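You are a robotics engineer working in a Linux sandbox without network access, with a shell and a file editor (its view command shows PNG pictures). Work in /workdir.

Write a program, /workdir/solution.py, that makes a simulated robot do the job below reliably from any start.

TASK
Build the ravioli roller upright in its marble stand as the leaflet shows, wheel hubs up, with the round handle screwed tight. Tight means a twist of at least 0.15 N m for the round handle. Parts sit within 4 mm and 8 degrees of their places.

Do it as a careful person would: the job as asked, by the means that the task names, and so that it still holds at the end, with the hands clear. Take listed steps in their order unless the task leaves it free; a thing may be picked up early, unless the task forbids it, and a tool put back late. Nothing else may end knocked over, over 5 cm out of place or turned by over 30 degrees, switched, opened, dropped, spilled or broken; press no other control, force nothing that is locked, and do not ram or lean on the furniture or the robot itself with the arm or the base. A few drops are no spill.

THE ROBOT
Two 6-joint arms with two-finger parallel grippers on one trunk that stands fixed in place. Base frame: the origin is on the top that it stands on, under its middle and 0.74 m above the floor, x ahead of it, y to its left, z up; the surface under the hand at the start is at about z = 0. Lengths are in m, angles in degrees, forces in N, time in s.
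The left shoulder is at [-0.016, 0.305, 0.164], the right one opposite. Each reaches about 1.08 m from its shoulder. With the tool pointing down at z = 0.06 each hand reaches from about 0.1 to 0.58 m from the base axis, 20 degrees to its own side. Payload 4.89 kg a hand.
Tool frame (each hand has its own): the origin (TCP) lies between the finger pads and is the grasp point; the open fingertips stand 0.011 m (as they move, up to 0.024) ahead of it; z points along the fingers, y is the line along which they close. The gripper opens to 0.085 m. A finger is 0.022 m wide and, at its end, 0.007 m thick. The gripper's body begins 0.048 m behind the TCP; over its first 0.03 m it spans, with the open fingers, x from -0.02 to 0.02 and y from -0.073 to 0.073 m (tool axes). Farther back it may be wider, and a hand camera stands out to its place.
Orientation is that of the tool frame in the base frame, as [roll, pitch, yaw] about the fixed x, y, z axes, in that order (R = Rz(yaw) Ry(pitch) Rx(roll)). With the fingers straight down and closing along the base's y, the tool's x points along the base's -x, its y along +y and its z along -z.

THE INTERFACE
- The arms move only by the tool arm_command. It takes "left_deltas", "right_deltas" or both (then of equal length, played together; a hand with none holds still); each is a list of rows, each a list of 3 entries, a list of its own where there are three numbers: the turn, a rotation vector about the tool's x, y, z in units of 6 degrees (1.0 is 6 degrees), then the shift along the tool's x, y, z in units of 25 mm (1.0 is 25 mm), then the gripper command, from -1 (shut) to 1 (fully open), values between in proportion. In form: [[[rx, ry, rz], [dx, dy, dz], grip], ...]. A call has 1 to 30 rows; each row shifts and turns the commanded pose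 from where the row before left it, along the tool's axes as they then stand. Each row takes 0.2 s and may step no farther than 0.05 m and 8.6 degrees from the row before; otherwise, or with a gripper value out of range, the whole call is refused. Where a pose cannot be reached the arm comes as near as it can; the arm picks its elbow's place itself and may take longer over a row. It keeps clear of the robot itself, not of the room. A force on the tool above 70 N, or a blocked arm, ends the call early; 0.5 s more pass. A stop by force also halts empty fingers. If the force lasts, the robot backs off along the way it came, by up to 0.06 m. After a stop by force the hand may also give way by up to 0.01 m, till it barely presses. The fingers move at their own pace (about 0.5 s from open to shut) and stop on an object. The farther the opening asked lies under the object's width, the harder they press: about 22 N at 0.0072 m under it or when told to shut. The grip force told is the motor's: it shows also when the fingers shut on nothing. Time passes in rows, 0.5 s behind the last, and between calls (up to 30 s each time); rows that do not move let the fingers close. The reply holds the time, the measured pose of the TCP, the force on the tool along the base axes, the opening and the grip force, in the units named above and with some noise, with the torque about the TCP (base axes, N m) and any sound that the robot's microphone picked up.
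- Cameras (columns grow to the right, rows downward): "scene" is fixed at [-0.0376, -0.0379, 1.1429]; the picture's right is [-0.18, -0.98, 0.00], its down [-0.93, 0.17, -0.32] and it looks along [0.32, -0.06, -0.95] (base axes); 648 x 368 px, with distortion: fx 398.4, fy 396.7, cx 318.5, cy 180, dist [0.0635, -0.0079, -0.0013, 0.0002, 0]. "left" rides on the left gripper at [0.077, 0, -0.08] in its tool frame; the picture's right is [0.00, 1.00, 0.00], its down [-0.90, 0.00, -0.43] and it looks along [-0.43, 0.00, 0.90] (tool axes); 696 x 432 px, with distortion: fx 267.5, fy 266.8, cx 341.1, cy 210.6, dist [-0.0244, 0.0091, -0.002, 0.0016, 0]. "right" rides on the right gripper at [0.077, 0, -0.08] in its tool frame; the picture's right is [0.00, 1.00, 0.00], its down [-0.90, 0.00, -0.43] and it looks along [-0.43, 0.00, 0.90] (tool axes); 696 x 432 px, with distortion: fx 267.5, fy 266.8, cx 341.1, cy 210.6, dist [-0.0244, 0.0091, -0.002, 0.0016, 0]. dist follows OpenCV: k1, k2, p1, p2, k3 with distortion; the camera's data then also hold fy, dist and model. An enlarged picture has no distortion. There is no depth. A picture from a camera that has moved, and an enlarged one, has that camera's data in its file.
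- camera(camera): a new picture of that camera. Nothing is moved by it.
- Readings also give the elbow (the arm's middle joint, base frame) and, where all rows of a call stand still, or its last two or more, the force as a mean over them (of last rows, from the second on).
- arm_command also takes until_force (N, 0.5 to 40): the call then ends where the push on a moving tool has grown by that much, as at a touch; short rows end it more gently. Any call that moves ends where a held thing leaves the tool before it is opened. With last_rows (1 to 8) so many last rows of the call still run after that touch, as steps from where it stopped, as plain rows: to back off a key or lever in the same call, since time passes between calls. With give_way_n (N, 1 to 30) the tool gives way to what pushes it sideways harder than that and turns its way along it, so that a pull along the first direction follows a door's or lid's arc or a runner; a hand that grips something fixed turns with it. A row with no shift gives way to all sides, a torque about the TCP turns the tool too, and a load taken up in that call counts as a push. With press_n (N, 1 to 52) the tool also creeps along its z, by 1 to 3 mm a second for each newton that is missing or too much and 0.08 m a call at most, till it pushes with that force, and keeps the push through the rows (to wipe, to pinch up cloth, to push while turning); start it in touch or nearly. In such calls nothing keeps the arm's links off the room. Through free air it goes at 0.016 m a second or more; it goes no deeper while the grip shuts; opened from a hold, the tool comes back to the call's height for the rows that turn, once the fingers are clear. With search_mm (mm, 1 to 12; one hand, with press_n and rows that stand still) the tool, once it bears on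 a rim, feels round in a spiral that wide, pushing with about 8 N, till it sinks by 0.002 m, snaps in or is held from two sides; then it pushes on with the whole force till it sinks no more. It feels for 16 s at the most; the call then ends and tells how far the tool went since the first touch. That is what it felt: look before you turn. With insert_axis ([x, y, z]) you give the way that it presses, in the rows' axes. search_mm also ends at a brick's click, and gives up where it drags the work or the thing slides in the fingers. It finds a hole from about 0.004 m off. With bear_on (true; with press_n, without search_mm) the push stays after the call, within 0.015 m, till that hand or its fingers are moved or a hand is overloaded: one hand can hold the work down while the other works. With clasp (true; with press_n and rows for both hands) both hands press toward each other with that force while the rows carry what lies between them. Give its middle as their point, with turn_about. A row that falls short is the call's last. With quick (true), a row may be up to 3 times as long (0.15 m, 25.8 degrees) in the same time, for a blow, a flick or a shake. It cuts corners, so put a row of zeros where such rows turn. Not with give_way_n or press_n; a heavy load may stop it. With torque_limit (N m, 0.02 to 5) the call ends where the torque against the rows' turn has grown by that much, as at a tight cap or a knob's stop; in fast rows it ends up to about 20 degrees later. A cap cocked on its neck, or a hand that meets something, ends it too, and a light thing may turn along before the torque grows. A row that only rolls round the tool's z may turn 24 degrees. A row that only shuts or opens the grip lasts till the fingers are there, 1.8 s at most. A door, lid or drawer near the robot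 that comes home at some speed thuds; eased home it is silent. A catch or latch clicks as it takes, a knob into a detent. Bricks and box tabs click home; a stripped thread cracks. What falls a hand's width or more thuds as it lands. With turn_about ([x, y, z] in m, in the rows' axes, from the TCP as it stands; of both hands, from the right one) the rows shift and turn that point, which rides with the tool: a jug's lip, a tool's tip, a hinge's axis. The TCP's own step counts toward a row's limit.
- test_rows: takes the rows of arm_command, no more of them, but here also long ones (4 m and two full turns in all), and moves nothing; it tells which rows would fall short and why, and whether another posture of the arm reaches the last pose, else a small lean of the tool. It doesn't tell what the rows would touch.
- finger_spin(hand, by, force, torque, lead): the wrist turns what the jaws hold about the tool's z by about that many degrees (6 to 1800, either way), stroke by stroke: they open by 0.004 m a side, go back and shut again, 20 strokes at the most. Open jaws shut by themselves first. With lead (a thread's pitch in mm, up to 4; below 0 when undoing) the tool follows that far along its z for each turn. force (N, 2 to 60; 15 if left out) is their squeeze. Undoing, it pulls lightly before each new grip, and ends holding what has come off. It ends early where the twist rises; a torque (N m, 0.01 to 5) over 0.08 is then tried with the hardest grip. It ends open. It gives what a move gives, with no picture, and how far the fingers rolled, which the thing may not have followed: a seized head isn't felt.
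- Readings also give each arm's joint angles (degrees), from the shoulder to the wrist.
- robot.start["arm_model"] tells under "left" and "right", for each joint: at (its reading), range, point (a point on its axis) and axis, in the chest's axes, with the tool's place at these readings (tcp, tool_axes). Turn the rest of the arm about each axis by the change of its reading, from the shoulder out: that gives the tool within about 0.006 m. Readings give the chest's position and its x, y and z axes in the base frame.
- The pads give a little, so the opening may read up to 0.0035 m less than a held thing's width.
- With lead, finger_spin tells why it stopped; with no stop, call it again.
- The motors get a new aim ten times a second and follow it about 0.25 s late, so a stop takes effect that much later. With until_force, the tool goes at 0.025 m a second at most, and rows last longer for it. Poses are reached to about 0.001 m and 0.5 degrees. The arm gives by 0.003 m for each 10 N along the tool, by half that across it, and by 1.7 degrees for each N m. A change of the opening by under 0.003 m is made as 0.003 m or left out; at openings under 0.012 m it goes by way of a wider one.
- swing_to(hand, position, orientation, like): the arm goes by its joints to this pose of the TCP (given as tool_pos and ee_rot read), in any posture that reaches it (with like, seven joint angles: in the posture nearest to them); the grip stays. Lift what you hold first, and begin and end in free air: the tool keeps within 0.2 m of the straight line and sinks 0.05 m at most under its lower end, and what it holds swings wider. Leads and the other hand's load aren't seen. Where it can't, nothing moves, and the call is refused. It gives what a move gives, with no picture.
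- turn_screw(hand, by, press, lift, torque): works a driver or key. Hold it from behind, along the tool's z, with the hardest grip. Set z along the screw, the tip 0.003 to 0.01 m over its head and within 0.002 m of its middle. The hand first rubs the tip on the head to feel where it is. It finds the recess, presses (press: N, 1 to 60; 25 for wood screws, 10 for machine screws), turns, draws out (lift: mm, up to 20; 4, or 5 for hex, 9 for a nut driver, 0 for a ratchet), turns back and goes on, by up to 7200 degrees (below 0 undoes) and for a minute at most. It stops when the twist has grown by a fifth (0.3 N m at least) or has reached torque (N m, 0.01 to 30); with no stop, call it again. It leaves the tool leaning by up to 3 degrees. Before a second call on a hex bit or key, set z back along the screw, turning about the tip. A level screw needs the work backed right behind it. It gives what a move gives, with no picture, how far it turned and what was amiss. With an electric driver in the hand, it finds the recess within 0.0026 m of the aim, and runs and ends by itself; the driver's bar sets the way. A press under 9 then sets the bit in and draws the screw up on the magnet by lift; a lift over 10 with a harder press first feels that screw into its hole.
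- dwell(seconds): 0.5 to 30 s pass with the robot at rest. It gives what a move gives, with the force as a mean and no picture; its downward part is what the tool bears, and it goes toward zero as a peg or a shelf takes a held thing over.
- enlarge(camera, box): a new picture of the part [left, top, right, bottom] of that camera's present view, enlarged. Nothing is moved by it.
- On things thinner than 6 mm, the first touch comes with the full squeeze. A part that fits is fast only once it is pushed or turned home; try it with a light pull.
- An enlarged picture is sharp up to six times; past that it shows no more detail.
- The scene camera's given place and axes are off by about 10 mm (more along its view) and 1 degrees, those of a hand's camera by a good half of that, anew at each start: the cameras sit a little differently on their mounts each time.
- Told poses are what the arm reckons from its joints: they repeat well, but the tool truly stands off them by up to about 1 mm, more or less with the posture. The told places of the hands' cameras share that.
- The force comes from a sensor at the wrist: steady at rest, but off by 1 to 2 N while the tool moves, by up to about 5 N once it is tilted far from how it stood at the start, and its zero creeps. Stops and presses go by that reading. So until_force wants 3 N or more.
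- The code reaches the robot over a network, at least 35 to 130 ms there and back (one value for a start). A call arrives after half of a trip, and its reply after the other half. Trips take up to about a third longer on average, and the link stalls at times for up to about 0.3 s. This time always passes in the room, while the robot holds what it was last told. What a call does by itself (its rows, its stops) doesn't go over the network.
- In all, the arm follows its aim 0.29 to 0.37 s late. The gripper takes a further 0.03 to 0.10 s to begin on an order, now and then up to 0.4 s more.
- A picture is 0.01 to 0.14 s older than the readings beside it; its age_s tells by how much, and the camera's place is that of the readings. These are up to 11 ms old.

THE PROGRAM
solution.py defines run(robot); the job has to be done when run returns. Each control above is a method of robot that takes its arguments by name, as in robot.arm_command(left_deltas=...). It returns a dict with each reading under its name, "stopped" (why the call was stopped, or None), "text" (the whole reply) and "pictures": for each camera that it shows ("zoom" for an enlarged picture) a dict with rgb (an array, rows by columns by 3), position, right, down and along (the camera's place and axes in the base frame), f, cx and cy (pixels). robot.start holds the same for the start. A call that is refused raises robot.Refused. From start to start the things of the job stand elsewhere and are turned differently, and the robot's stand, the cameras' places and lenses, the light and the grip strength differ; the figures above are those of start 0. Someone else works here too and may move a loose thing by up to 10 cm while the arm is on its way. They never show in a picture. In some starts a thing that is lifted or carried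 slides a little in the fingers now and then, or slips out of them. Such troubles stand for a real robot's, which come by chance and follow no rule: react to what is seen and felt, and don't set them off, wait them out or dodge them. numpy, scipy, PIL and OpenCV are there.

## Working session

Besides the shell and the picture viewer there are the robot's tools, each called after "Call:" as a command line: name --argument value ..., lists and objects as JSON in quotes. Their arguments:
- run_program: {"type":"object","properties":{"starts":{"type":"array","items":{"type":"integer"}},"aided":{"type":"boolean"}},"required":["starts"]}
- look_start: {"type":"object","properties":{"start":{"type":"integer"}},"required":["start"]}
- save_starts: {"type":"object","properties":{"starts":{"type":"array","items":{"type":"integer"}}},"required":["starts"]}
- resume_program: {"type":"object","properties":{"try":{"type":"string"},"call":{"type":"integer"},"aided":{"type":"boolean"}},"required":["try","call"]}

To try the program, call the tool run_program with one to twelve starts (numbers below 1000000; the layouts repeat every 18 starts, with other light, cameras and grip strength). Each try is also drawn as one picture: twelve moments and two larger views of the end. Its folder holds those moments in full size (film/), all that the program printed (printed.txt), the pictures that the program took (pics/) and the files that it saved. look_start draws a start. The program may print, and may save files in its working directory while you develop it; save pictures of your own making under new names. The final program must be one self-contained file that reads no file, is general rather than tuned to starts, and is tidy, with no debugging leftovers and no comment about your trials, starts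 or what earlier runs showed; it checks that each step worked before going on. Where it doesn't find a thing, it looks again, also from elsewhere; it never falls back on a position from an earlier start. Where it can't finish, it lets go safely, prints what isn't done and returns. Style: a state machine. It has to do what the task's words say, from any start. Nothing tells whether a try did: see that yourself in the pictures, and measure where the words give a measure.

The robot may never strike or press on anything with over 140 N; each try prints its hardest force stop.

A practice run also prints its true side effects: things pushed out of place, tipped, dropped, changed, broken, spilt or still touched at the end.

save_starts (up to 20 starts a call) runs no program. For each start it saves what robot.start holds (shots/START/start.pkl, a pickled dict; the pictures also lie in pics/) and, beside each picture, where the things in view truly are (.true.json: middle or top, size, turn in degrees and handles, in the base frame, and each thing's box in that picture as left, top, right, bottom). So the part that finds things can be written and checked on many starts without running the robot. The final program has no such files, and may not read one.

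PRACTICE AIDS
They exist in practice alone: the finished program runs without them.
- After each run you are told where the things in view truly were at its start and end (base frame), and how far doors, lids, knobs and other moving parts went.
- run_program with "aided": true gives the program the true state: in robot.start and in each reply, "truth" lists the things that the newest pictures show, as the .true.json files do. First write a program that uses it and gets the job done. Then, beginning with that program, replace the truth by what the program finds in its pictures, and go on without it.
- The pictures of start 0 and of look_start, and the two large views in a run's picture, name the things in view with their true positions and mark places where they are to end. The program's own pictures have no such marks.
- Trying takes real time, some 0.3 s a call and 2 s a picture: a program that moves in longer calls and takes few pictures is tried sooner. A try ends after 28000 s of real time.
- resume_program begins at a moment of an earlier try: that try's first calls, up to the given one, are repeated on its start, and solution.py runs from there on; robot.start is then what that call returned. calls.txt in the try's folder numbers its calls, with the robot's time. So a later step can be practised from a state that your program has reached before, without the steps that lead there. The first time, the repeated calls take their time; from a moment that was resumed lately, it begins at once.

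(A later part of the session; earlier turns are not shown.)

View /workdir/runs/002_start1/pics/000_scene.png

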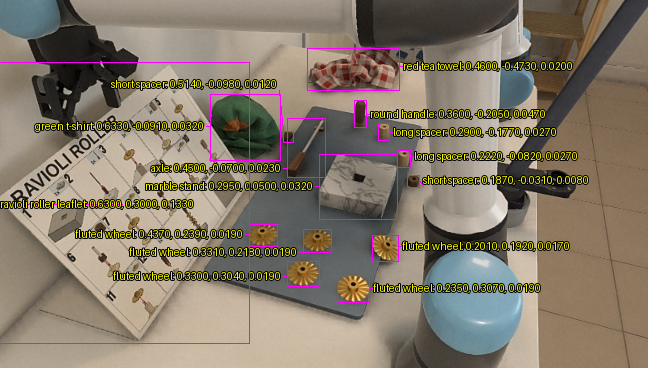

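```bash
cd /workdir; mkdir -p tools v; cat > tools/mont.py <<'E'
import pickle,sys,cv2,numpy as np,json
ims=[]
for s in range(18):
    st=pickle.load(open(f'shots/{s}/start.pkl','rb'))
    im=st['pictures']['scene']['rgb'][:,:,::-1].copy()
    cv2.putText(im,str(s),(5,25),0,1,(0,0,255),2)
    ims.append(im)
    p=st['pictures']['scene']
    print(s,im.shape,p['position'],p['along'],p['f'],st['left_tool_pos'],st['right_tool_pos'],st['chest position'], st['left_ee_rot'], st['right_ee_rot'])
    for c in ('left','right'):
        p=st['pictures'][c]; print('    ',c,p['rgb'].shape,p['f'],p['cx'],p['cy'],p['dist'],np.round(p['position']-st[c+'_tool_pos'],4),p['along'])
for k in range(3):
    a=ims[k*6:k*6+6]
    a=[cv2.resize(x,(648,368)) for x in a]
    cv2.imwrite(f'v/m{k}.png',np.vstack([np.hstack(a[i:i+2]) for i in (0,2,4)]))
E
python tools/mont.py
cat > tools/tr.py <<'E'
import json,sys
for s in range(18):
    T={}
    for c in ('scene','left','right'):
        for t in json.load(open(f'shots/{s}/pics/000_{c}.true.json'))['things']:
            T[(t['name'],tuple(t['centre']))]=t
    print('---',s)
    for k in sorted(T):
        t=T[k]; print('  ',t['name'],t['centre'],t.get('yaw'),t.get('tilt'), t.get('size') if s==1 or 'leaf' in t['name'] or 'board' in t['name'] else '')
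E
python tools/tr.py
```

```text
0 (368, 648, 3) [-0.0376 -0.0379  1.1429] [ 0.3186 -0.0574 -0.9461] 398.4 [0.4744, -0.0135, 0.2735] [0.5241, -0.5141, 0.3482] [-0.0001, -0.0, 0.1639] [-180.0, 0.0, 180.0] [-180.0, 0.0, 180.0]
     left (432, 696, 3) 267.5 341.1 210.6 [-0.0244  0.0091 -0.002   0.0016  0.    ] [-0.0783 -0.0009  0.0795] [ 4.312e-01 -4.000e-04 -9.023e-01]
     right (432, 696, 3) 267.5 341.1 210.6 [-0.0244  0.0091 -0.002   0.0016  0.    ] [-0.0776 -0.0003  0.0796] [ 4.317e-01 -1.000e-04 -9.021e-01]
1 (368, 648, 3) [0.1312 0.8411 0.7131] [ 0.2323 -0.7304 -0.6423] 497.2 [0.6489, 0.3448, 0.3058] [0.6447, -0.216, 0.265] [-0.0001, -0.0001, 0.1641] [-180.0, 0.0, -180.0] [-180.0, 0.0, -180.0]
     left (432, 696, 3) 267.5 341.1 210.6 [-0.0244  0.0091 -0.002   0.0016  0.    ] [-0.077  -0.002   0.0797] [ 4.307e-01  6.000e-04 -9.025e-01]
     right (432, 696, 3) 267.5 341.1 210.6 [-0.0244  0.0091 -0.002   0.0016  0.    ] [-0.0772 -0.0009  0.0794] [ 4.314e-01  6.000e-04 -9.021e-01]
2 (368, 648, 3) [0.0292 0.0419 1.0761] [ 0.2781  0.0293 -0.9601] 480.9 [0.4967, 0.2608, 0.2774] [0.5407, -0.15, 0.3271] [0.0, 0.0001, 0.164] [180.0, 0.0, 180.0] [-180.0, 0.0, -180.0]
     left (432, 696, 3) 267.5 341.1 210.6 [-0.0244  0.0091 -0.002   0.0016  0.    ] [-0.0787 -0.0005  0.0792] [ 4.310e-01  8.000e-04 -9.024e-01]
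     right (432, 696, 3) 267.5 341.1 210.6 [-0.0244  0.0091 -0.002   0.0016  0.    ] [-0.0777 -0.0002  0.0792] [ 4.312e-01  9.000e-04 -9.023e-01]
3 (368, 648, 3) [-0.0639 -0.1609  1.0296] [ 0.419   0.2222 -0.8804] 431.6 [0.5121, 0.4225, 0.3007] [0.4738, -0.0334, 0.2964] [0.0001, -0.0003, 0.164] [180.0, 0.0, -180.0] [-180.0, 0.0, -180.0]
     left (432, 696, 3) 267.5 341.1 210.6 [-0.0244  0.0091 -0.002   0.0016  0.    ] [-0.0784 -0.0013  0.0794] [ 0.4308  0.001  -0.9024]
     right (432, 696, 3) 267.5 341.1 210.6 [-0.0244  0.0091 -0.002   0.0016  0.    ] [-0.078  -0.0005  0.0793] [ 4.311e-01  7.000e-04 -9.022e-01]
4 (368, 648, 3) [0.0651 0.1739 1.1004] [ 0.2697 -0.0477 -0.9618] 352.6 [0.5442, 0.3342, 0.3551] [0.5866, -0.2234, 0.3584] [0.0, -0.0001, 0.1641] [180.0, 0.0, 179.9] [-179.8, 0.0, -180.0]
     left (432, 696, 3) 267.5 341.1 210.6 [-0.0244  0.0091 -0.002   0.0016  0.    ] [-0.0758  0.0011  0.0796] [ 4.290e-01  4.000e-04 -9.033e-01]
     right (432, 696, 3) 267.5 341.1 210.6 [-0.0244  0.0091 -0.002   0.0016  0.    ] [-0.0763  0.0005  0.0796] [ 0.4288 -0.0011 -0.9034]
5 (368, 648, 3) [0.1476 0.8965 0.7036] [ 0.1675 -0.7407 -0.6506] 497.2 [0.5424, 0.4655, 0.3066] [0.5596, -0.0371, 0.3442] [0.0002, -0.0, 0.1641] [-180.0, 0.0, 180.0] [179.9, 0.1, -180.0]
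     left (432, 696, 3) 267.5 341.1 210.6 [-0.0244  0.0091 -0.002   0.0016  0.    ] [-0.0772 -0.0016  0.0794] [ 0.4296  0.0013 -0.903 ]
     right (432, 696, 3) 267.5 341.1 210.6 [-0.0244  0.0091 -0.002   0.0016  0.    ] [-0.0773 -0.0009  0.0793] [ 0.4317  0.0025 -0.902 ]
6 (368, 648, 3) [-0.5062  0.7295  0.8768] [ 0.6188 -0.5874 -0.5216] 497.2 [0.5604, -0.0265, 0.3371] [0.3926, -0.4768, 0.3089] [-0.0001, -0.0001, 0.1642] [-180.0, 0.0, -179.9] [179.9, -0.1, 180.0]
     left (432, 696, 3) 267.5 341.1 210.6 [-0.0244  0.0091 -0.002   0.0016  0.    ] [-0.0778  0.0012  0.0797] [ 4.297e-01 -4.000e-04 -9.030e-01]
     right (432, 696, 3) 267.5 341.1 210.6 [-0.0244  0.0091 -0.002   0.0016  0.    ] [-0.0771  0.0007  0.0795] [ 4.285e-01  8.000e-04 -9.036e-01]
7 (368, 648, 3) [0.0107 0.0775 1.0685] [ 0.2338  0.0121 -0.9722] 355.0 [0.4969, 0.2606, 0.3162] [0.5418, -0.1476, 0.3087] [0.0, 0.0001, 0.1639] [-180.0, 0.0, 180.0] [-179.8, -0.2, 179.9]
     left (432, 696, 3) 267.5 341.1 210.6 [-0.0244  0.0091 -0.002   0.0016  0.    ] [-0.0752  0.      0.0796] [ 4.293e-01 -4.000e-04 -9.032e-01]
     right (432, 696, 3) 267.5 341.1 210.6 [-0.0244  0.0091 -0.002   0.0016  0.    ] [-0.0763  0.0004  0.0795] [ 0.4265 -0.0038 -0.9044]
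8 (368, 648, 3) [-0.0039 -0.1944  1.0195] [ 0.2879  0.2287 -0.93  ] 333.3 [0.4884, 0.2765, 0.3235] [0.5211, -0.2081, 0.3637] [-0.0001, 0.0, 0.164] [-180.0, 0.0, -180.0] [-180.0, 0.0, -180.0]
     left (432, 696, 3) 267.5 341.1 210.6 [-0.0244  0.0091 -0.002   0.0016  0.    ] [-0.0751 -0.0001  0.0793] [ 4.298e-01  5.000e-04 -9.029e-01]
     right (432, 696, 3) 267.5 341.1 210.6 [-0.0244  0.0091 -0.002   0.0016  0.    ] [-0.0763  0.      0.0794] [ 0.4301  0.0016 -0.9028]
9 (368, 648, 3) [0.0878 0.705  0.6505] [ 0.2485 -0.78   -0.5743] 497.2 [0.561, -0.0124, 0.3427] [0.514, -0.4988, 0.3189] [-0.0, 0.0001, 0.1641] [-180.0, -0.1, -179.9] [180.0, 0.0, -179.9]
     left (432, 696, 3) 267.5 341.1 210.6 [-0.0244  0.0091 -0.002   0.0016  0.    ] [-0.0751 -0.0005  0.0798] [ 4.286e-01 -1.000e-04 -9.035e-01]
     right (432, 696, 3) 267.5 341.1 210.6 [-0.0244  0.0091 -0.002   0.0016  0.    ] [-0.0761 -0.0005  0.0795] [ 4.315e-01 -2.000e-04 -9.021e-01]
10 (368, 648, 3) [0.0622 0.042  1.1109] [ 0.3157 -0.0483 -0.9476] 382.6 [0.5461, 0.1287, 0.3533] [0.6632, -0.4096, 0.2961] [-0.0, 0.0001, 0.1638] [-180.0, 0.0, -180.0] [-180.0, 0.0, -180.0]
     left (432, 696, 3) 267.5 341.1 210.6 [-0.0244  0.0091 -0.002   0.0016  0.    ] [-0.0775  0.0013  0.0795] [ 4.296e-01 -5.000e-04 -9.030e-01]
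     right (432, 696, 3) 267.5 341.1 210.6 [-0.0244  0.0091 -0.002   0.0016  0.    ] [-0.0772  0.0007  0.0793] [ 4.307e-01 -1.000e-04 -9.025e-01]
11 (368, 648, 3) [-0.0169 -0.0303  1.0719] [ 0.2681  0.1201 -0.9559] 287.5 [0.5618, 0.3876, 0.3442] [0.4658, -0.09, 0.3729] [-0.0, -0.0, 0.1641] [-180.0, 0.0, -180.0] [179.9, -0.1, -179.9]
     left (432, 696, 3) 267.5 341.1 210.6 [-0.0244  0.0091 -0.002   0.0016  0.    ] [-0.0759  0.0009  0.0794] [ 4.296e-01  2.000e-04 -9.030e-01]
     right (432, 696, 3) 267.5 341.1 210.6 [-0.0244  0.0091 -0.002   0.0016  0.    ] [-0.0762  0.      0.0799] [ 0.4281  0.0024 -0.9038]
12 (368, 648, 3) [-0.0231  0.0767  1.0291] [ 0.2944 -0.004  -0.9557] 325.8 [0.5742, 0.2788, 0.3506] [0.5266, -0.1931, 0.3277] [-0.0001, 0.0, 0.1639] [-179.9, 0.0, -180.0] [179.9, 0.0, -180.0]
     left (432, 696, 3) 267.5 341.1 210.6 [-0.0244  0.0091 -0.002   0.0016  0.    ] [-0.0758  0.0015  0.0791] [ 0.4296 -0.003  -0.903 ]
     right (432, 696, 3) 267.5 341.1 210.6 [-0.0244  0.0091 -0.002   0.0016  0.    ] [-0.0763  0.0007  0.0796] [ 4.291e-01 -7.000e-04 -9.032e-01]
13 (368, 648, 3) [-0.0115  0.6893  0.6605] [ 0.28   -0.7616 -0.5844] 497.2 [0.5549, 0.0806, 0.3689] [0.4502, -0.334, 0.3596] [-0.0001, 0.0001, 0.164] [-180.0, -0.1, 180.0] [-180.0, 0.0, 180.0]
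     left (432, 696, 3) 267.5 341.1 210.6 [-0.0244  0.0091 -0.002   0.0016  0.    ] [-0.0772  0.0016  0.0798] [ 4.292e-01  2.000e-04 -9.032e-01]
     right (432, 696, 3) 267.5 341.1 210.6 [-0.0244  0.0091 -0.002   0.0016  0.    ] [-0.0769  0.0004  0.0796] [ 4.309e-01  8.000e-04 -9.024e-01]
14 (368, 648, 3) [-0.0924 -0.0068  0.8289] [ 0.4296 -0.0433 -0.902 ] 253.5 [0.3885, 0.0003, 0.3578] [0.4866, -0.483, 0.2822] [0.0, -0.0, 0.164] [-180.0, 0.0, -179.9] [179.9, 0.0, -179.9]
     left (432, 696, 3) 267.5 341.1 210.6 [-0.0244  0.0091 -0.002   0.0016  0.    ] [-0.0762 -0.0012  0.0797] [ 4.305e-01  2.000e-04 -9.026e-01]
     right (432, 696, 3) 267.5 341.1 210.6 [-0.0244  0.0091 -0.002   0.0016  0.    ] [-0.0767 -0.0008  0.0795] [ 0.4303  0.0013 -0.9026]
15 (368, 648, 3) [-0.0652  0.0248  1.0053] [ 0.4209  0.0344 -0.9064] 395.2 [0.6056, 0.2839, 0.3181] [0.5253, -0.1988, 0.3429] [-0.0001, 0.0001, 0.164] [180.0, 0.0, -180.0] [-180.0, 0.1, -180.0]
     left (432, 696, 3) 267.5 341.1 210.6 [-0.0244  0.0091 -0.002   0.0016  0.    ] [-0.0777 -0.0014  0.0797] [ 4.299e-01 -7.000e-04 -9.029e-01]
     right (432, 696, 3) 267.5 341.1 210.6 [-0.0244  0.0091 -0.002   0.0016  0.    ] [-0.0776 -0.0005  0.0793] [ 4.320e-01 -8.000e-04 -9.018e-01]
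16 (368, 648, 3) [0.1696 0.7853 0.6161] [ 0.2014 -0.8188 -0.5376] 485.8 [0.5146, 0.2246, 0.3626] [0.5475, -0.2609, 0.3047] [-0.0001, 0.0002, 0.1641] [-179.9, 0.1, 180.0] [-180.0, 0.0, 180.0]
     left (432, 696, 3) 267.5 341.1 210.6 [-0.0244  0.0091 -0.002   0.0016  0.    ] [-0.0784  0.0007  0.0793] [ 0.4318 -0.0011 -0.902 ]
     right (432, 696, 3) 267.5 341.1 210.6 [-0.0244  0.0091 -0.002   0.0016  0.    ] [-0.0774  0.0006  0.0797] [ 4.296e-01  6.000e-04 -9.030e-01]
17 (368, 648, 3) [-0.5408  1.1148  1.2181] [ 0.4638 -0.6758 -0.5729] 497.2 [0.5572, 0.0642, 0.2877] [0.561, -0.4917, 0.3107] [-0.0, 0.0002, 0.164] [180.0, 0.0, -180.0] [179.9, -0.1, 180.0]
     left (432, 696, 3) 267.5 341.1 210.6 [-0.0244  0.0091 -0.002   0.0016  0.    ] [-0.0772 -0.0016  0.0793] [ 0.4311  0.0013 -0.9023]
     right (432, 696, 3) 267.5 341.1 210.6 [-0.0244  0.0091 -0.002   0.0016  0.    ] [-0.0771 -0.001   0.0794] [ 0.429   0.0021 -0.9033]
--- 0
   axle [0.4, -0.22, 0.023] 83.0 90 
   fluted wheel [0.089, -0.125, 0.007] -3.0 0 
   fluted wheel [0.17, 0.123, 0.019] 64.0 0 
   fluted wheel [0.281, 0.068, 0.019] -56.0 0 
   fluted wheel [0.386, 0.148, 0.019] 70.0 0 
   fluted wheel [0.406, 0.051, 0.019] 107.0 0 
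   green t-shirt [0.583, -0.24, 0.032] None None 
   long spacer [0.12, -0.242, 0.012] 95.0 90 
   long spacer [0.439, -0.159, 0.027] 17.0 0 
   marble stand [0.245, -0.1, 0.032] -90.0 0 
   ravioli roller board [0.305, -0.1, 0.012] -90.0 0 [0.62, 0.3, 0.023]
   ravioli roller leaflet [0.573, 0.179, 0.133] -92.0 0 [0.42, 0.193, 0.265]
   red tea towel [0.41, -0.623, 0.02] None None 
   short spacer [0.184, -0.217, 0.02] -36.0 0 
   short spacer [0.445, -0.077, 0.02] -111.0 0 
--- 1
   axle [0.45, -0.07, 0.023] 83.0 90 [0.022, 0.022, 0.24]
   fluted wheel [0.201, 0.192, 0.017] -75.0 24 [0.056, 0.056, 0.013]
   fluted wheel [0.235, 0.307, 0.019] 32.0 0 [0.056, 0.056, 0.013]
   fluted wheel [0.33, 0.304, 0.019] -39.0 0 [0.056, 0.056, 0.013]
   fluted wheel [0.331, 0.218, 0.019] -56.0 0 [0.056, 0.056, 0.013]
   fluted wheel [0.437, 0.239, 0.019] -70.0 0 [0.056, 0.056, 0.013]
   green t-shirt [0.633, -0.091, 0.032] None None None
   long spacer [0.222, -0.082, 0.027] -16.0 0 [0.025, 0.025, 0.03]
   long spacer [0.29, -0.177, 0.027] 151.0 0 [0.025, 0.025, 0.03]
   marble stand [0.295, 0.05, 0.032] -90.0 0 [0.136, 0.136, 0.04]
   ravioli roller leaflet [0.63, 0.3, 0.133] -90.0 0 [0.42, 0.193, 0.265]
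   red tea towel [0.46, -0.473, 0.02] None None None
   round handle [0.36, -0.205, 0.047] -90.0 0 [0.026, 0.026, 0.07]
   short spacer [0.187, -0.031, 0.008] 179.0 0 [0.025, 0.025, 0.016]
   short spacer [0.514, -0.098, 0.012] -90.0 90 [0.025, 0.025, 0.016]
--- 2
   axle [0.406, -0.119, 0.023] 84.0 90 
   fluted wheel [0.15, -0.168, 0.015] 119.0 19 
   fluted wheel [0.16, 0.238, 0.017] 86.0 22 
   fluted wheel [0.292, 0.257, 0.019] -40.0 0 
   fluted wheel [0.388, 0.162, 0.019] -134.0 0 
   fluted wheel [0.413, 0.06, 0.019] -17.0 0 
   green t-shirt [0.583, -0.141, 0.032] None None 
   long spacer [0.115, -0.026, 0.015] 36.0 0 
   long spacer [0.359, -0.104, 0.027] -16.0 0 
   marble stand [0.27, 0.021, 0.032] 74.0 0 
   ravioli roller board [0.313, 0.003, 0.012] -91.0 0 [0.62, 0.3, 0.023]
   ravioli roller leaflet [0.58, 0.25, 0.133] -90.0 0 [0.42, 0.193, 0.265]
   round handle [0.25, -0.242, 0.025] 37.0 90 
   short spacer [0.126, -0.087, 0.008] -77.0 0 
   short spacer [0.314, -0.109, 0.02] 69.0 0 
--- 3
   axle [0.4, -0.12, 0.023] 83.0 90 
   fluted wheel [0.126, -0.084, 0.007] 98.0 0 
   fluted wheel [0.152, 0.215, 0.018] -19.0 26 
   fluted wheel [0.28, 0.254, 0.019] -39.0 0 
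   fluted wheel [0.304, 0.152, 0.019] -146.0 0 
   fluted wheel [0.406, 0.197, 0.019] -75.0 0 
   green t-shirt [0.583, -0.141, 0.032] None None 
   long spacer [0.12, 0.073, 0.015] -177.0 0 
   long spacer [0.375, 0.103, 0.027] -162.0 0 
   marble stand [0.245, 0.0, 0.032] -90.0 0 
   ravioli roller board [0.305, 0.0, 0.012] -90.0 0 [0.62, 0.3, 0.023]
   ravioli roller leaflet [0.58, 0.25, 0.133] -90.0 0 [0.42, 0.193, 0.265]
   round handle [0.225, -0.225, 0.025] 87.0 90 
   short spacer [0.178, -0.167, 0.02] -32.0 0 
   short spacer [0.446, 0.079, 0.02] -59.0 0 
--- 4
   axle [0.45, -0.07, 0.023] 87.0 90 
   fluted wheel [0.122, 0.08, 0.007] -74.0 0 
   fluted wheel [0.235, 0.296, 0.019] 176.0 0 
   fluted wheel [0.37, 0.218, 0.019] 164.0 0 
   fluted wheel [0.388, 0.303, 0.019] 167.0 0 
   fluted wheel [0.456, 0.201, 0.019] 117.0 0 
   green t-shirt [0.633, -0.091, 0.032] None None 
   long spacer [0.189, 0.039, 0.015] -72.0 0 
   long spacer [0.298, -0.13, 0.027] 149.0 0 
   marble stand [0.327, 0.023, 0.032] 70.0 0 
   ravioli roller leaflet [0.63, 0.3, 0.133] -90.0 0 [0.42, 0.193, 0.265]
   red tea towel [0.46, -0.473, 0.02] None None 
   round handle [0.356, -0.189, 0.025] 60.0 90 
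   short spacer [0.183, -0.049, 0.008] 137.0 0 
   short spacer [0.321, 0.146, 0.02] -175.0 0 
--- 5
   axle [0.45, -0.02, 0.023] 83.0 90 
   fluted wheel [0.188, 0.355, 0.014] -44.0 16 
   fluted wheel [0.287, 0.354, 0.019] -91.0 0 
   fluted wheel [0.306, 0.216, 0.019] -79.0 0 
   fluted wheel [0.427, 0.227, 0.019] -158.0 0 
   green t-shirt [0.633, -0.041, 0.032] None None 
   long spacer [0.192, 0.151, 0.015] -41.0 0 
   long spacer [0.348, -0.057, 0.027] -77.0 0 
   marble stand [0.295, 0.1, 0.032] -90.0 0 
   ravioli roller board [0.355, 0.1, 0.012] -90.0 0 [0.62, 0.3, 0.023]
   ravioli roller leaflet [0.618, 0.361, 0.133] -90.0 0 [0.42, 0.193, 0.265]
   round handle [0.239, -0.125, 0.025] 85.0 90 
   short spacer [0.215, -0.078, 0.02] 25.0 0 
   short spacer [0.373, -0.106, 0.02] -48.0 0 
--- 6
   axle [0.45, -0.22, 0.023] 83.0 90 
   fluted wheel [0.255, 0.025, 0.019] -90.0 0 
   fluted wheel [0.33, 0.154, 0.019] -39.0 0 
   fluted wheel [0.433, 0.002, 0.019] -140.0 0 
   fluted wheel [0.464, 0.12, 0.019] -123.0 0 
   green t-shirt [0.633, -0.24, 0.032] None None 
   long spacer [0.179, -0.293, 0.012] -88.0 90 
   long spacer [0.398, -0.32, 0.027] 177.0 0 
   marble stand [0.295, -0.1, 0.032] -90.0 0 
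   ravioli roller board [0.355, -0.1, 0.012] -90.0 0 [0.62, 0.3, 0.023]
   ravioli roller leaflet [0.631, 0.187, 0.133] -90.0 0 [0.42, 0.193, 0.265]
   red tea towel [0.46, -0.623, 0.02] None None 
   round handle [0.317, -0.351, 0.025] -166.0 90 
   short spacer [0.188, -0.121, 0.008] -103.0 0 
   short spacer [0.352, -0.273, 0.02] -115.0 0 
--- 7
   axle [0.408, -0.127, 0.023] 83.0 90 
   fluted wheel [0.154, 0.246, 0.016] 11.0 21 
   fluted wheel [0.189, 0.147, 0.019] -170.0 0 
   fluted wheel [0.283, 0.115, 0.019] 114.0 0 
   fluted wheel [0.325, 0.251, 0.019] -125.0 0 
   fluted wheel [0.421, 0.11, 0.019] -171.0 0 
   green t-shirt [0.583, -0.141, 0.032] None None 
   long spacer [0.134, 0.033, 0.015] -132.0 0 
   long spacer [0.404, 0.027, 0.027] -60.0 0 
   marble stand [0.252, -0.008, 0.032] -90.0 0 
   ravioli roller board [0.312, -0.007, 0.012] -90.0 0 [0.62, 0.3, 0.023]
   ravioli roller leaflet [0.58, 0.25, 0.133] -90.0 0 [0.42, 0.193, 0.265]
   round handle [0.219, -0.257, 0.025] 126.0 90 
   short spacer [0.171, -0.179, 0.02] 36.0 0 
   short spacer [0.311, -0.132, 0.02] -93.0 0 
--- 8
   axle [0.45, -0.07, 0.023] 84.0 90 
   fluted wheel [0.126, 0.0, 0.007] -169.0 0 
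   fluted wheel [0.223, 0.269, 0.019] -73.0 0 
   fluted wheel [0.311, 0.179, 0.019] 65.0 0 
   fluted wheel [0.419, 0.305, 0.019] -132.0 0 
   fluted wheel [0.462, 0.207, 0.019] -67.0 0 
   green t-shirt [0.633, -0.091, 0.032] None None 
   long spacer [0.168, -0.134, 0.015] 9.0 0 
   long spacer [0.499, -0.109, 0.027] 103.0 0 
   marble stand [0.295, 0.05, 0.032] -90.0 0 
   ravioli roller board [0.355, 0.05, 0.012] -90.0 0 [0.62, 0.3, 0.023]
   ravioli roller leaflet [0.625, 0.272, 0.133] -88.0 0 [0.42, 0.193, 0.265]
   red tea towel [0.46, -0.473, 0.02] None None 
   round handle [0.404, -0.199, 0.025] -124.0 90 
   short spacer [0.211, -0.081, 0.02] -37.0 0 
   short spacer [0.287, -0.094, 0.02] -173.0 0 
--- 9
   axle [0.45, -0.22, 0.023] 83.0 90 
   fluted wheel [0.128, -0.126, 0.007] 104.0 0 
   fluted wheel [0.237, 0.114, 0.019] -81.0 0 
   fluted wheel [0.33, 0.154, 0.019] -39.0 0 
   fluted wheel [0.331, 0.068, 0.019] -56.0 0 
   fluted wheel [0.47, -0.002, 0.019] 65.0 0 
   green t-shirt [0.633, -0.24, 0.032] None None 
   long spacer [0.176, -0.267, 0.012] -92.0 90 
   long spacer [0.394, -0.247, 0.027] 34.0 0 
   marble stand [0.295, -0.1, 0.032] -90.0 0 
   ravioli roller board [0.355, -0.1, 0.012] -90.0 0 [0.62, 0.3, 0.023]
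   ravioli roller leaflet [0.63, 0.15, 0.133] -90.0 0 [0.42, 0.193, 0.265]
   red tea towel [0.46, -0.623, 0.02] None None 
   round handle [0.36, -0.355, 0.047] -90.0 0 
   short spacer [0.263, -0.216, 0.02] -162.0 0 
   short spacer [0.393, -0.113, 0.02] -154.0 0 
--- 10
   axle [0.45, -0.17, 0.023] 84.0 90 
   fluted wheel [0.078, -0.065, 0.007] 175.0 0 
   fluted wheel [0.255, 0.161, 0.019] -73.0 0 
   fluted wheel [0.33, 0.204, 0.019] -39.0 0 
   fluted wheel [0.331, 0.118, 0.019] -56.0 0 
   fluted wheel [0.428, 0.095, 0.019] -5.0 0 
   green t-shirt [0.633, -0.191, 0.032] None None 
   long spacer [0.23, -0.253, 0.027] 69.0 0 
   long spacer [0.41, -0.07, 0.027] -61.0 0 
   marble stand [0.302, -0.005, 0.032] -178.0 0 
   ravioli roller board [0.355, -0.05, 0.012] -90.0 0 [0.62, 0.3, 0.023]
   ravioli roller leaflet [0.63, 0.2, 0.133] -90.0 0 [0.42, 0.193, 0.265]
   red tea towel [0.46, -0.573, 0.02] None None 
   round handle [0.267, -0.302, 0.025] 63.0 90 
   short spacer [0.165, -0.248, 0.008] 46.0 0 
   short spacer [0.473, -0.012, 0.02] -101.0 0 
--- 11
   axle [0.35, -0.07, 0.023] 83.0 90 
   fluted wheel [0.01, 0.187, 0.007] 152.0 0 
   fluted wheel [0.23, 0.304, 0.019] -39.0 0 
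   fluted wheel [0.231, 0.218, 0.019] -56.0 0 
   fluted wheel [0.327, 0.099, 0.019] -100.0 0 
   green t-shirt [0.533, -0.091, 0.032] None None 
   long spacer [0.084, -0.044, 0.015] -116.0 0 
   long spacer [0.191, -0.157, 0.027] 126.0 0 
   marble stand [0.195, 0.05, 0.032] -90.0 0 
   ravioli roller board [0.255, 0.05, 0.012] -90.0 0 [0.62, 0.3, 0.023]
   ravioli roller leaflet [0.53, 0.3, 0.133] -90.0 0 [0.42, 0.193, 0.265]
   round handle [0.074, -0.183, 0.013] -170.0 90 
   short spacer [0.062, 0.075, 0.008] 49.0 0 
   short spacer [0.425, -0.077, 0.012] -85.0 90 
--- 12
   axle [0.35, -0.12, 0.023] 83.0 90 
   fluted wheel [0.035, 0.182, 0.007] 1.0 0 
   fluted wheel [0.155, 0.211, 0.019] -73.0 0 
   fluted wheel [0.23, 0.254, 0.019] -39.0 0 
   fluted wheel [0.33, 0.082, 0.019] -53.0 0 
   fluted wheel [0.345, 0.209, 0.019] -100.0 0 
   green t-shirt [0.533, -0.141, 0.032] None None 
   long spacer [0.128, -0.168, 0.027] -109.0 0 
   long spacer [0.402, -0.069, 0.027] 161.0 0 
   marble stand [0.195, 0.0, 0.032] -90.0 0 
   ravioli roller leaflet [0.523, 0.227, 0.133] -91.0 0 [0.42, 0.193, 0.265]
   round handle [0.083, -0.207, 0.019] 115.0 74 
   short spacer [0.081, -0.123, 0.012] 100.0 90 
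   short spacer [0.312, -0.028, 0.02] -171.0 0 
--- 13
   axle [0.4, -0.22, 0.023] 83.0 90 
   fluted wheel [0.188, 0.154, 0.019] 133.0 0 
   fluted wheel [0.205, 0.025, 0.019] -90.0 0 
   fluted wheel [0.281, 0.068, 0.019] -56.0 0 
   fluted wheel [0.374, 0.131, 0.019] -65.0 0 
   fluted wheel [0.375, 0.018, 0.019] 168.0 0 
   green t-shirt [0.583, -0.241, 0.032] None None 
   long spacer [0.344, -0.116, 0.027] 81.0 0 
   marble stand [0.245, -0.1, 0.032] -90.0 0 
   ravioli roller board [0.305, -0.1, 0.012] -90.0 0 [0.62, 0.3, 0.023]
   ravioli roller leaflet [0.58, 0.15, 0.133] -90.0 0 [0.42, 0.193, 0.265]
   red tea towel [0.41, -0.623, 0.02] None None 
   round handle [0.31, -0.355, 0.047] -90.0 0 
   short spacer [0.362, -0.271, 0.02] -88.0 0 
--- 14
   axle [0.35, -0.17, 0.023] 83.0 90 
   fluted wheel [0.101, 0.206, 0.018] -157.0 25 
   fluted wheel [0.112, 0.093, 0.019] 103.0 0 
   fluted wheel [0.22, 0.179, 0.019] 118.0 0 
   fluted wheel [0.334, 0.181, 0.019] -80.0 0 
   fluted wheel [0.359, 0.093, 0.019] 122.0 0 
   green t-shirt [0.533, -0.19, 0.032] None None 
   long spacer [0.061, -0.217, 0.015] 129.0 0 
   long spacer [0.245, -0.262, 0.027] 77.0 0 
   marble stand [0.195, -0.05, 0.032] -90.0 0 
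   ravioli roller board [0.255, -0.05, 0.012] -90.0 0 [0.62, 0.3, 0.023]
   ravioli roller leaflet [0.53, 0.2, 0.133] -90.0 0 [0.42, 0.193, 0.265]
   red tea towel [0.36, -0.573, 0.02] None None 
   short spacer [0.119, -0.217, 0.02] 115.0 0 
   short spacer [0.397, -0.014, 0.02] -8.0 0 
--- 15
   axle [0.4, -0.12, 0.023] 83.0 90 
   fluted wheel [0.104, 0.119, 0.007] 65.0 0 
   fluted wheel [0.157, 0.237, 0.019] -117.0 0 
   fluted wheel [0.28, 0.254, 0.019] -39.0 0 
   fluted wheel [0.341, 0.158, 0.019] 46.0 0 
   fluted wheel [0.421, 0.067, 0.019] 34.0 0 
   green t-shirt [0.583, -0.141, 0.032] None None 
   long spacer [0.136, -0.03, 0.015] 63.0 0 
   long spacer [0.35, -0.165, 0.027] 60.0 0 
   marble stand [0.245, 0.0, 0.032] -90.0 0 
   ravioli roller board [0.305, 0.0, 0.012] -90.0 0 [0.62, 0.3, 0.023]
   ravioli roller leaflet [0.577, 0.246, 0.133] -90.0 0 [0.42, 0.193, 0.265]
   round handle [0.167, -0.214, 0.025] 59.0 90 
   short spacer [0.211, -0.119, 0.02] 68.0 0 
   short spacer [0.354, -0.011, 0.02] -85.0 0 
--- 16
   axle [0.45, -0.12, 0.023] 86.0 90 
   fluted wheel [0.143, 0.18, 0.007] -15.0 0 
   fluted wheel [0.255, 0.211, 0.019] -73.0 0 
   fluted wheel [0.33, 0.254, 0.019] -39.0 0 
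   fluted wheel [0.445, 0.209, 0.019] -179.0 0 
   fluted wheel [0.461, 0.099, 0.019] -172.0 0 
   green t-shirt [0.633, -0.141, 0.032] None None 
   long spacer [0.283, -0.091, 0.027] 92.0 0 
   long spacer [0.379, -0.136, 0.027] 92.0 0 
   marble stand [0.316, 0.057, 0.032] 117.0 0 
   ravioli roller board [0.355, 0.0, 0.012] -90.0 0 [0.62, 0.3, 0.023]
   ravioli roller leaflet [0.622, 0.214, 0.133] -91.0 0 [0.42, 0.193, 0.265]
   red tea towel [0.46, -0.523, 0.02] None None 
   round handle [0.338, -0.233, 0.025] 176.0 90 
   short spacer [0.181, -0.062, 0.012] 84.0 90 
   short spacer [0.328, -0.069, 0.02] 18.0 0 
--- 17
   axle [0.35, -0.17, 0.023] 83.0 90 
   fluted wheel [0.231, 0.118, 0.019] -56.0 0 
   fluted wheel [0.313, 0.031, 0.019] -180.0 0 
   fluted wheel [0.357, 0.187, 0.019] -89.0 0 
   green t-shirt [0.533, -0.19, 0.032] None None 
   long spacer [0.123, -0.168, 0.027] -118.0 0 
   long spacer [0.261, -0.163, 0.027] -112.0 0 
   marble stand [0.195, -0.05, 0.032] -90.0 0 
   ravioli roller board [0.255, -0.05, 0.012] -90.0 0 [0.62, 0.3, 0.023]
   ravioli roller leaflet [0.525, 0.199, 0.133] -91.0 0 [0.42, 0.193, 0.265]
   red tea towel [0.36, -0.573, 0.02] None None 
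   round handle [0.29, -0.304, 0.025] -117.0 90 
   short spacer [0.279, -0.25, 0.02] -152.0 0 
```

View /workdir/v/m0.png

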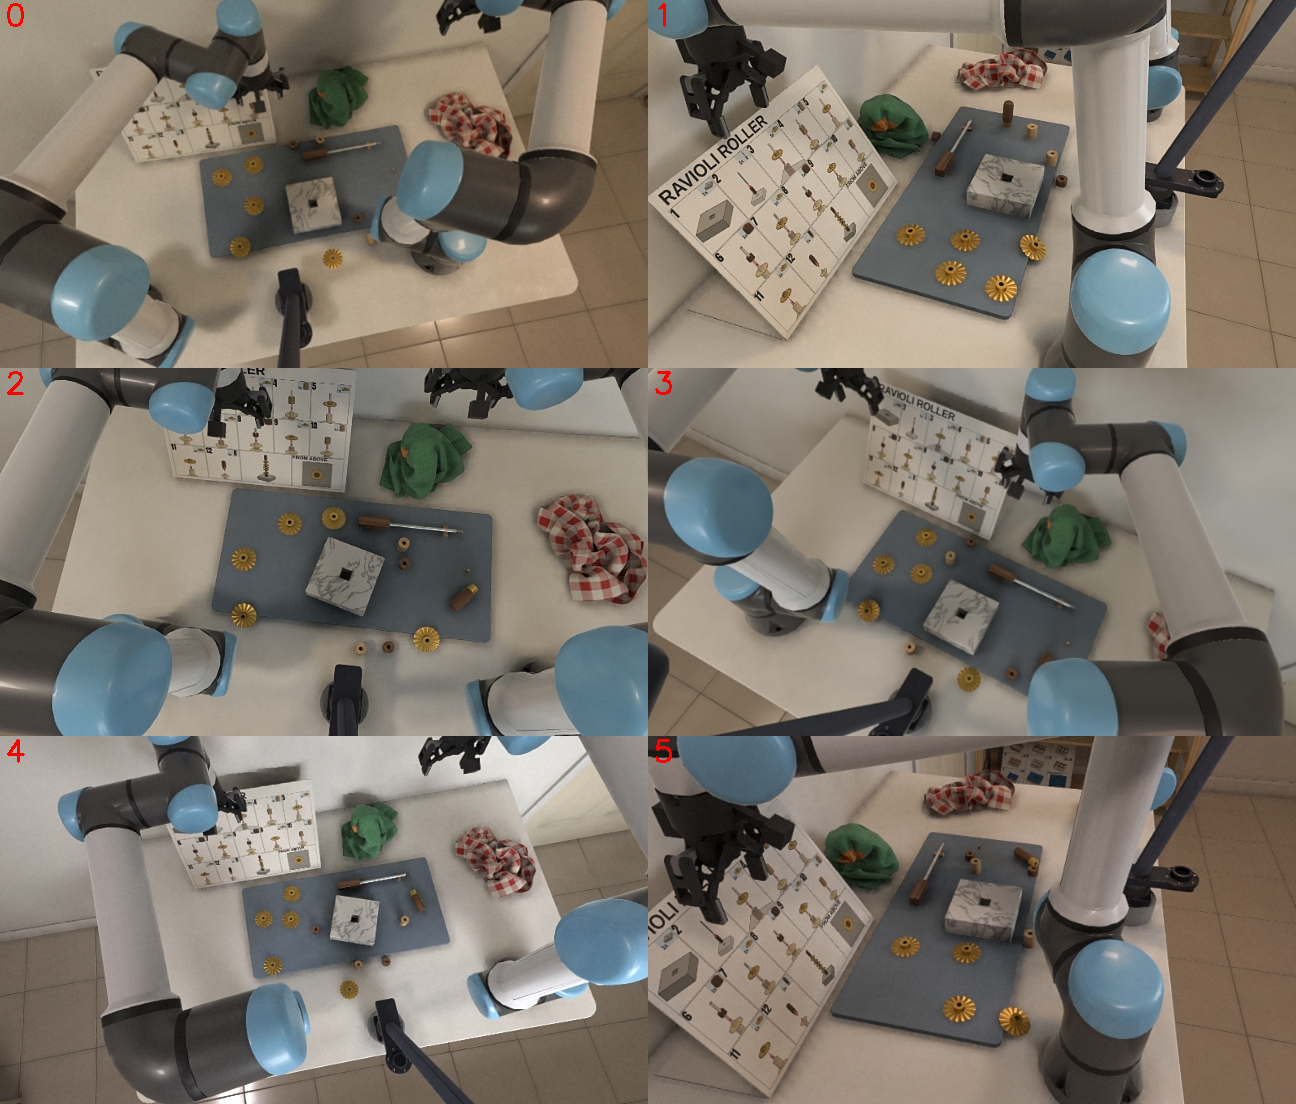

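View /workdir/v/m1.png

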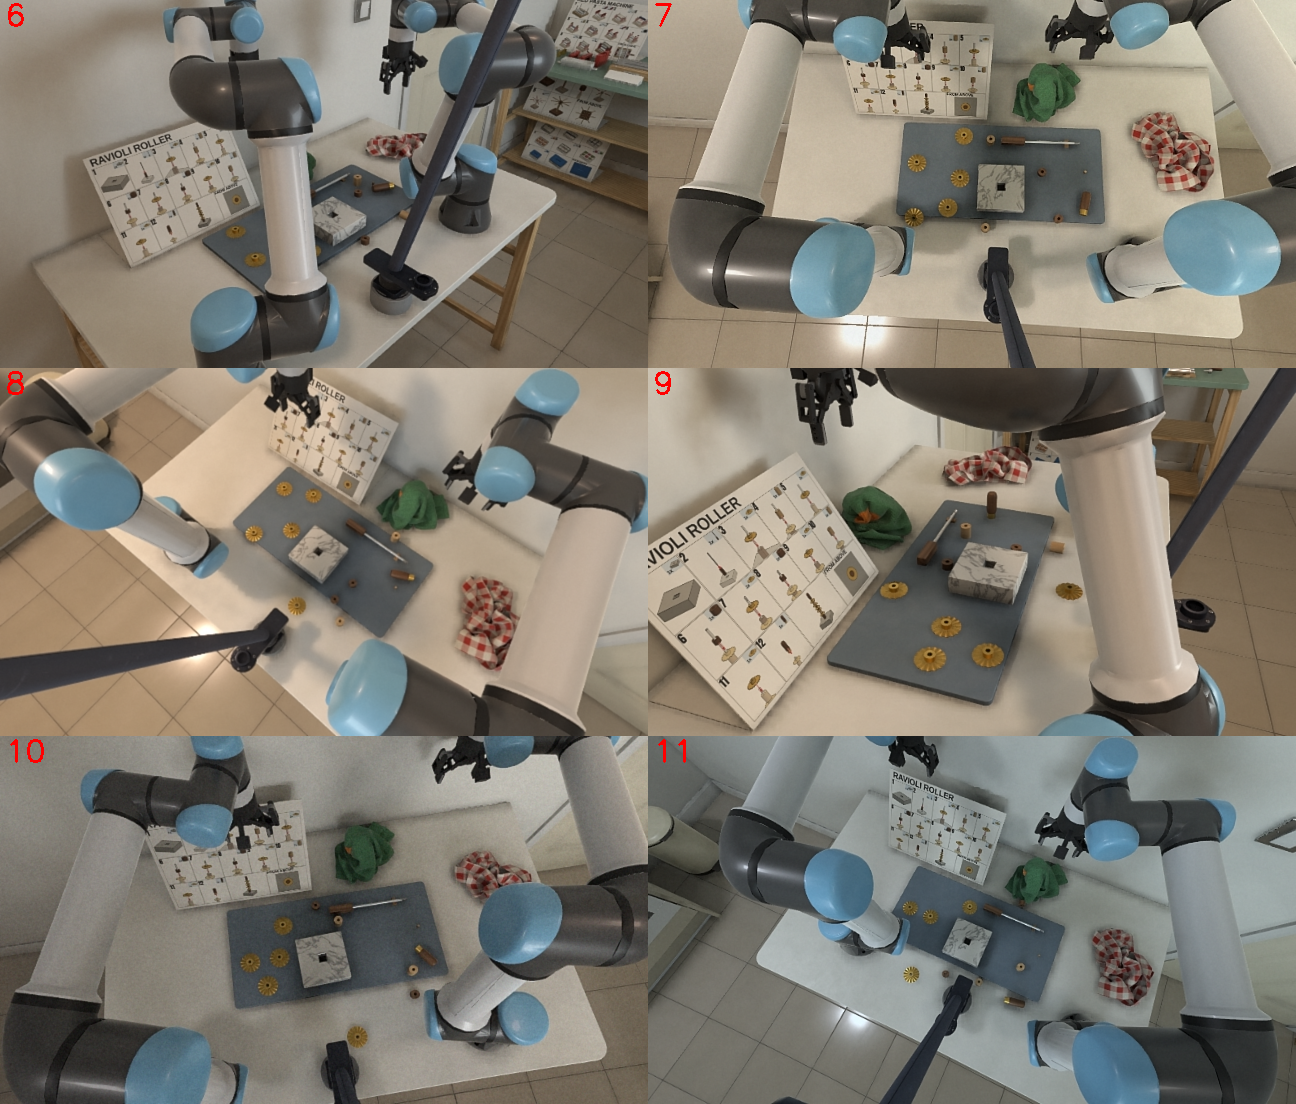

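View /workdir/v/m2.png

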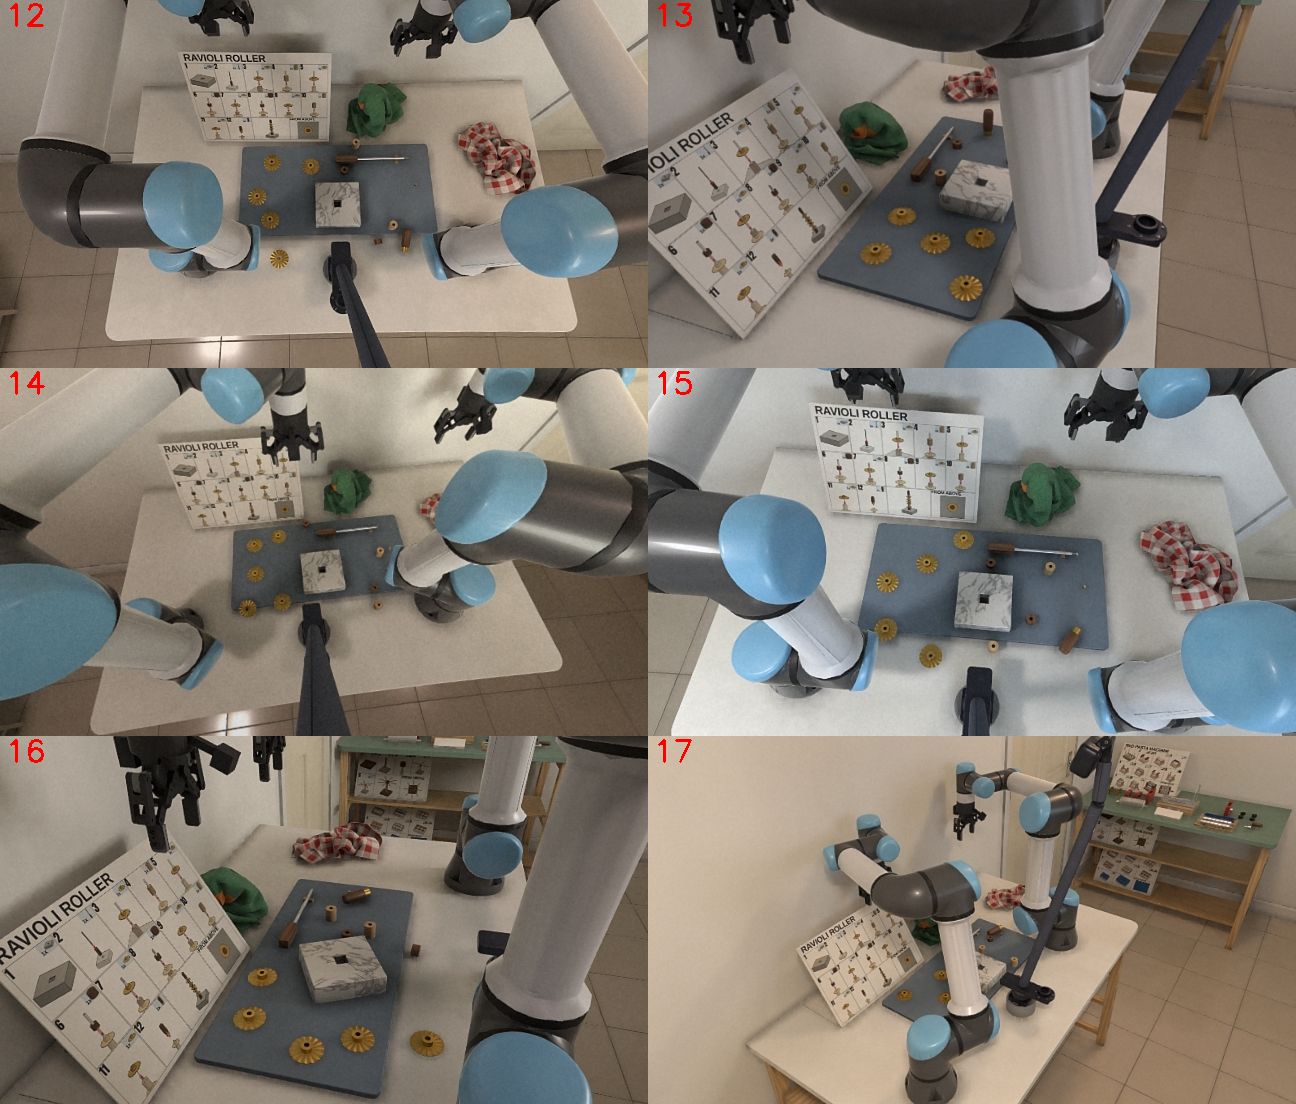

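```bash
cd /workdir; cat > solution.py <<'E'
import numpy as np, time, os
def run(robot):
    print(os.getcwd(), [m for m in dir(robot) if not m.startswith('_')])
    for box in ([175,48,335,148],[178,50,258,100],[250,50,335,100],[185,92,265,146],[255,92,335,146],[310,130,420,190],[360,205,430,260],[235,145,335,235],[300,175,380,235]):
        t=time.time()
        r=robot.enlarge(camera='scene',box=box)
        print(time.time()-t, r['text'], {k:(v if k!='rgb' else v.shape) for k,v in r['pictures']['zoom'].items()})
    print(r.keys())
    print(r.get('truth'))
E
```

```text
(no output)
```

Call:
run_program --starts '[12]' --aided true

```text
start 12: the program ran to its end; ended at 1 s after 9 calls; force stops 0; side effects: none; picture: runs/003_start12/film.png
truly, at the start (base frame, m): marble stand middle [0.195, 0.0, 0.032], turned -90.0 degrees; axle middle [0.35, -0.12, 0.023], turned 83.0 degrees; fluted wheel middle [0.035, 0.182, 0.007], turned 1.0 degrees; long spacer middle [0.128, -0.168, 0.027], turned -109.0 degrees; fluted wheel middle [0.155, 0.211, 0.019], turned -73.0 degrees; short spacer middle [0.081, -0.123, 0.012], turned 100.0 degrees; fluted wheel middle [0.345, 0.209, 0.019], turned -100.0 degrees; short spacer middle [0.312, -0.028, 0.02], turned -171.0 degrees; fluted wheel middle [0.23, 0.254, 0.019], turned -39.0 degrees; long spacer middle [0.402, -0.069, 0.027], turned 161.0 degrees; fluted wheel middle [0.33, 0.082, 0.019], turned -53.0 degrees; round handle middle [0.083, -0.207, 0.019], turned 115.0 degrees; ravioli roller leaflet middle [0.523, 0.227, 0.133], turned -91.0 degrees; green t-shirt middle [0.533, -0.141, 0.032], its own corners (two of the hem, then the upper outer ends) [[0.454, -0.145, 0.001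], [0.526, -0.137, 0.001], [0.582, -0.239, 0.001], [0.478, -0.064, 0.001]], the middle of its top edge [0.617, -0.163, 0.005], 21% lying open
truly, at the end (base frame, m): marble stand middle [0.195, 0.0, 0.032], turned -90.0 degrees; axle middle [0.35, -0.12, 0.023], turned 83.0 degrees; fluted wheel middle [0.035, 0.182, 0.007], turned 1.0 degrees; long spacer middle [0.128, -0.168, 0.027], turned -109.0 degrees; fluted wheel middle [0.155, 0.211, 0.019], turned -73.0 degrees; short spacer middle [0.081, -0.123, 0.012], turned 100.0 degrees; fluted wheel middle [0.345, 0.209, 0.019], turned -100.0 degrees; short spacer middle [0.312, -0.028, 0.02], turned -171.0 degrees; fluted wheel middle [0.23, 0.254, 0.019], turned -39.0 degrees; long spacer middle [0.402, -0.069, 0.027], turned 161.0 degrees; fluted wheel middle [0.33, 0.082, 0.019], turned -53.0 degrees; round handle middle [0.083, -0.207, 0.019], turned 115.0 degrees; ravioli roller leaflet middle [0.523, 0.227, 0.133], turned -91.0 degrees; green t-shirt middle [0.533, -0.141, 0.032], its own corners (two of the hem, then the upper outer ends) [[0.454, -0.145, 0.001], [0.526, -0.137, 0.001], [0.582, -0.239, 0.001], [0.478, -0.064, 0.001]], the middle of its top edge [0.617, -0.163, 0.005], 21% lying open
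  ]), 'down': array([-0.9556,  0.0128, -0.2944]), 'along': array([ 0.2944, -0.004 , -0.9557]), 'f': 2015.3, 'cx': 191.3, 'cy': 30.7, 'age_s': 0.058, 'rgb': (372, 648, 3)}
dict_keys(['stopped', 'text', '6.19 times; it has an f, cx and cy of its own', 'truth', 'pictures'])
[{'name': 'marble stand', 'centre': [0.195, 0.0, 0.032], 'size': [0.136, 0.136, 0.04], 'yaw': -90.0, 'tilt': 0, 'foot_top_z': [0.012, 0.052]}, {'name': 'axle', 'centre': [0.35, -0.12, 0.023], 'size': [0.022, 0.022, 0.24], 'yaw': 83.0, 'tilt': 90, 'foot_top_z': [0.012, 0.034]}, {'name': 'fluted wheel', 'centre': [0.035, 0.182, 0.007], 'size': [0.056, 0.056, 0.013], 'yaw': 1.0, 'tilt': 0, 'foot_top_z': [0.0, 0.013]}, {'name': 'long spacer', 'centre': [0.128, -0.168, 0.027], 'size': [0.025, 0.025, 0.03], 'yaw': -109.0, 'tilt': 0, 'foot_top_z': [0.012, 0.042]}, {'name': 'fluted wheel', 'centre': [0.155, 0.211, 0.019], 'size': [0.056, 0.056, 0.013], 'yaw': -73.0, 'tilt': 0, 'foot_top_z': [0.012, 0.025]}, {'name': 'short spacer', 'centre': [0.081, -0.123, 0.012], 'size': [0.025, 0.025, 0.016], 'yaw': 100.0, 'tilt': 90, 'foot_top_z': [-0.005, 0.028]}, {'name': 'fluted wheel', 'centre': [0.345, 0.209, 0.019], 'size': [0.056, 0.056, 0.013], 'yaw': -100.0, 'tilt': 0, 'foot_top_z': [0.012, 0.025]}, {'name': 'short spacer', 'centre': [0.312, -0.028, 0.02], 'size': [0.025, 0.025, 0.016], 'yaw': -171.0, 'tilt': 0, 'foot_top_z': [0.012, 0.028]}, {'name': 'fluted wheel', 'centre': [0.23, 0.254, 0.019], 'size': [0.056, 0.056, 0.013], 'yaw': -39.0, 'tilt': 0, 'foot_top_z': [0.012, 0.025]}, {'name': 'long spacer', 'centre': [0.402, -0.069, 0.027], 'size': [0.025, 0.025, 0.03], 'yaw': 161.0, 'tilt': 0, 'foot_top_z': [0.012, 0.042]}, {'name': 'fluted wheel', 'centre': [0.33, 0.082, 0.019], 'size': [0.056, 0.056, 0.013], 'yaw':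 -53.0, 'tilt': 0, 'foot_top_z': [0.012, 0.025]}, {'name': 'round handle', 'centre': [0.083, -0.207, 0.019], 'size': [0.026, 0.026, 0.07], 'yaw': 115.0, 'tilt': 74, 'foot_top_z': [-0.007, 0.045]}, {'name': 'ravioli roller leaflet', 'centre': [0.523, 0.227, 0.133], 'size': [0.42, 0.193, 0.265], 'yaw': -91.0, 'tilt': 0, 'foot_top_z': [0.0, 0.265]}, {'name': 'green t-shirt', 'centre': [0.533, -0.141, 0.032], 'corners': [[0.432, -0.09, 0.004], [0.58, -0.258, 0.008], [0.632, -0.185, 0.002], [0.462, -0.041, 0.004]], 'top_z': 0.111, 'own_corners': [[0.454, -0.145, 0.001], [0.526, -0.137, 0.001], [0.582, -0.239, 0.001], [0.478, -0.064, 0.001]], 'lies_open': 0.21, 'neck': [0.617, -0.163, 0.005]}]
```

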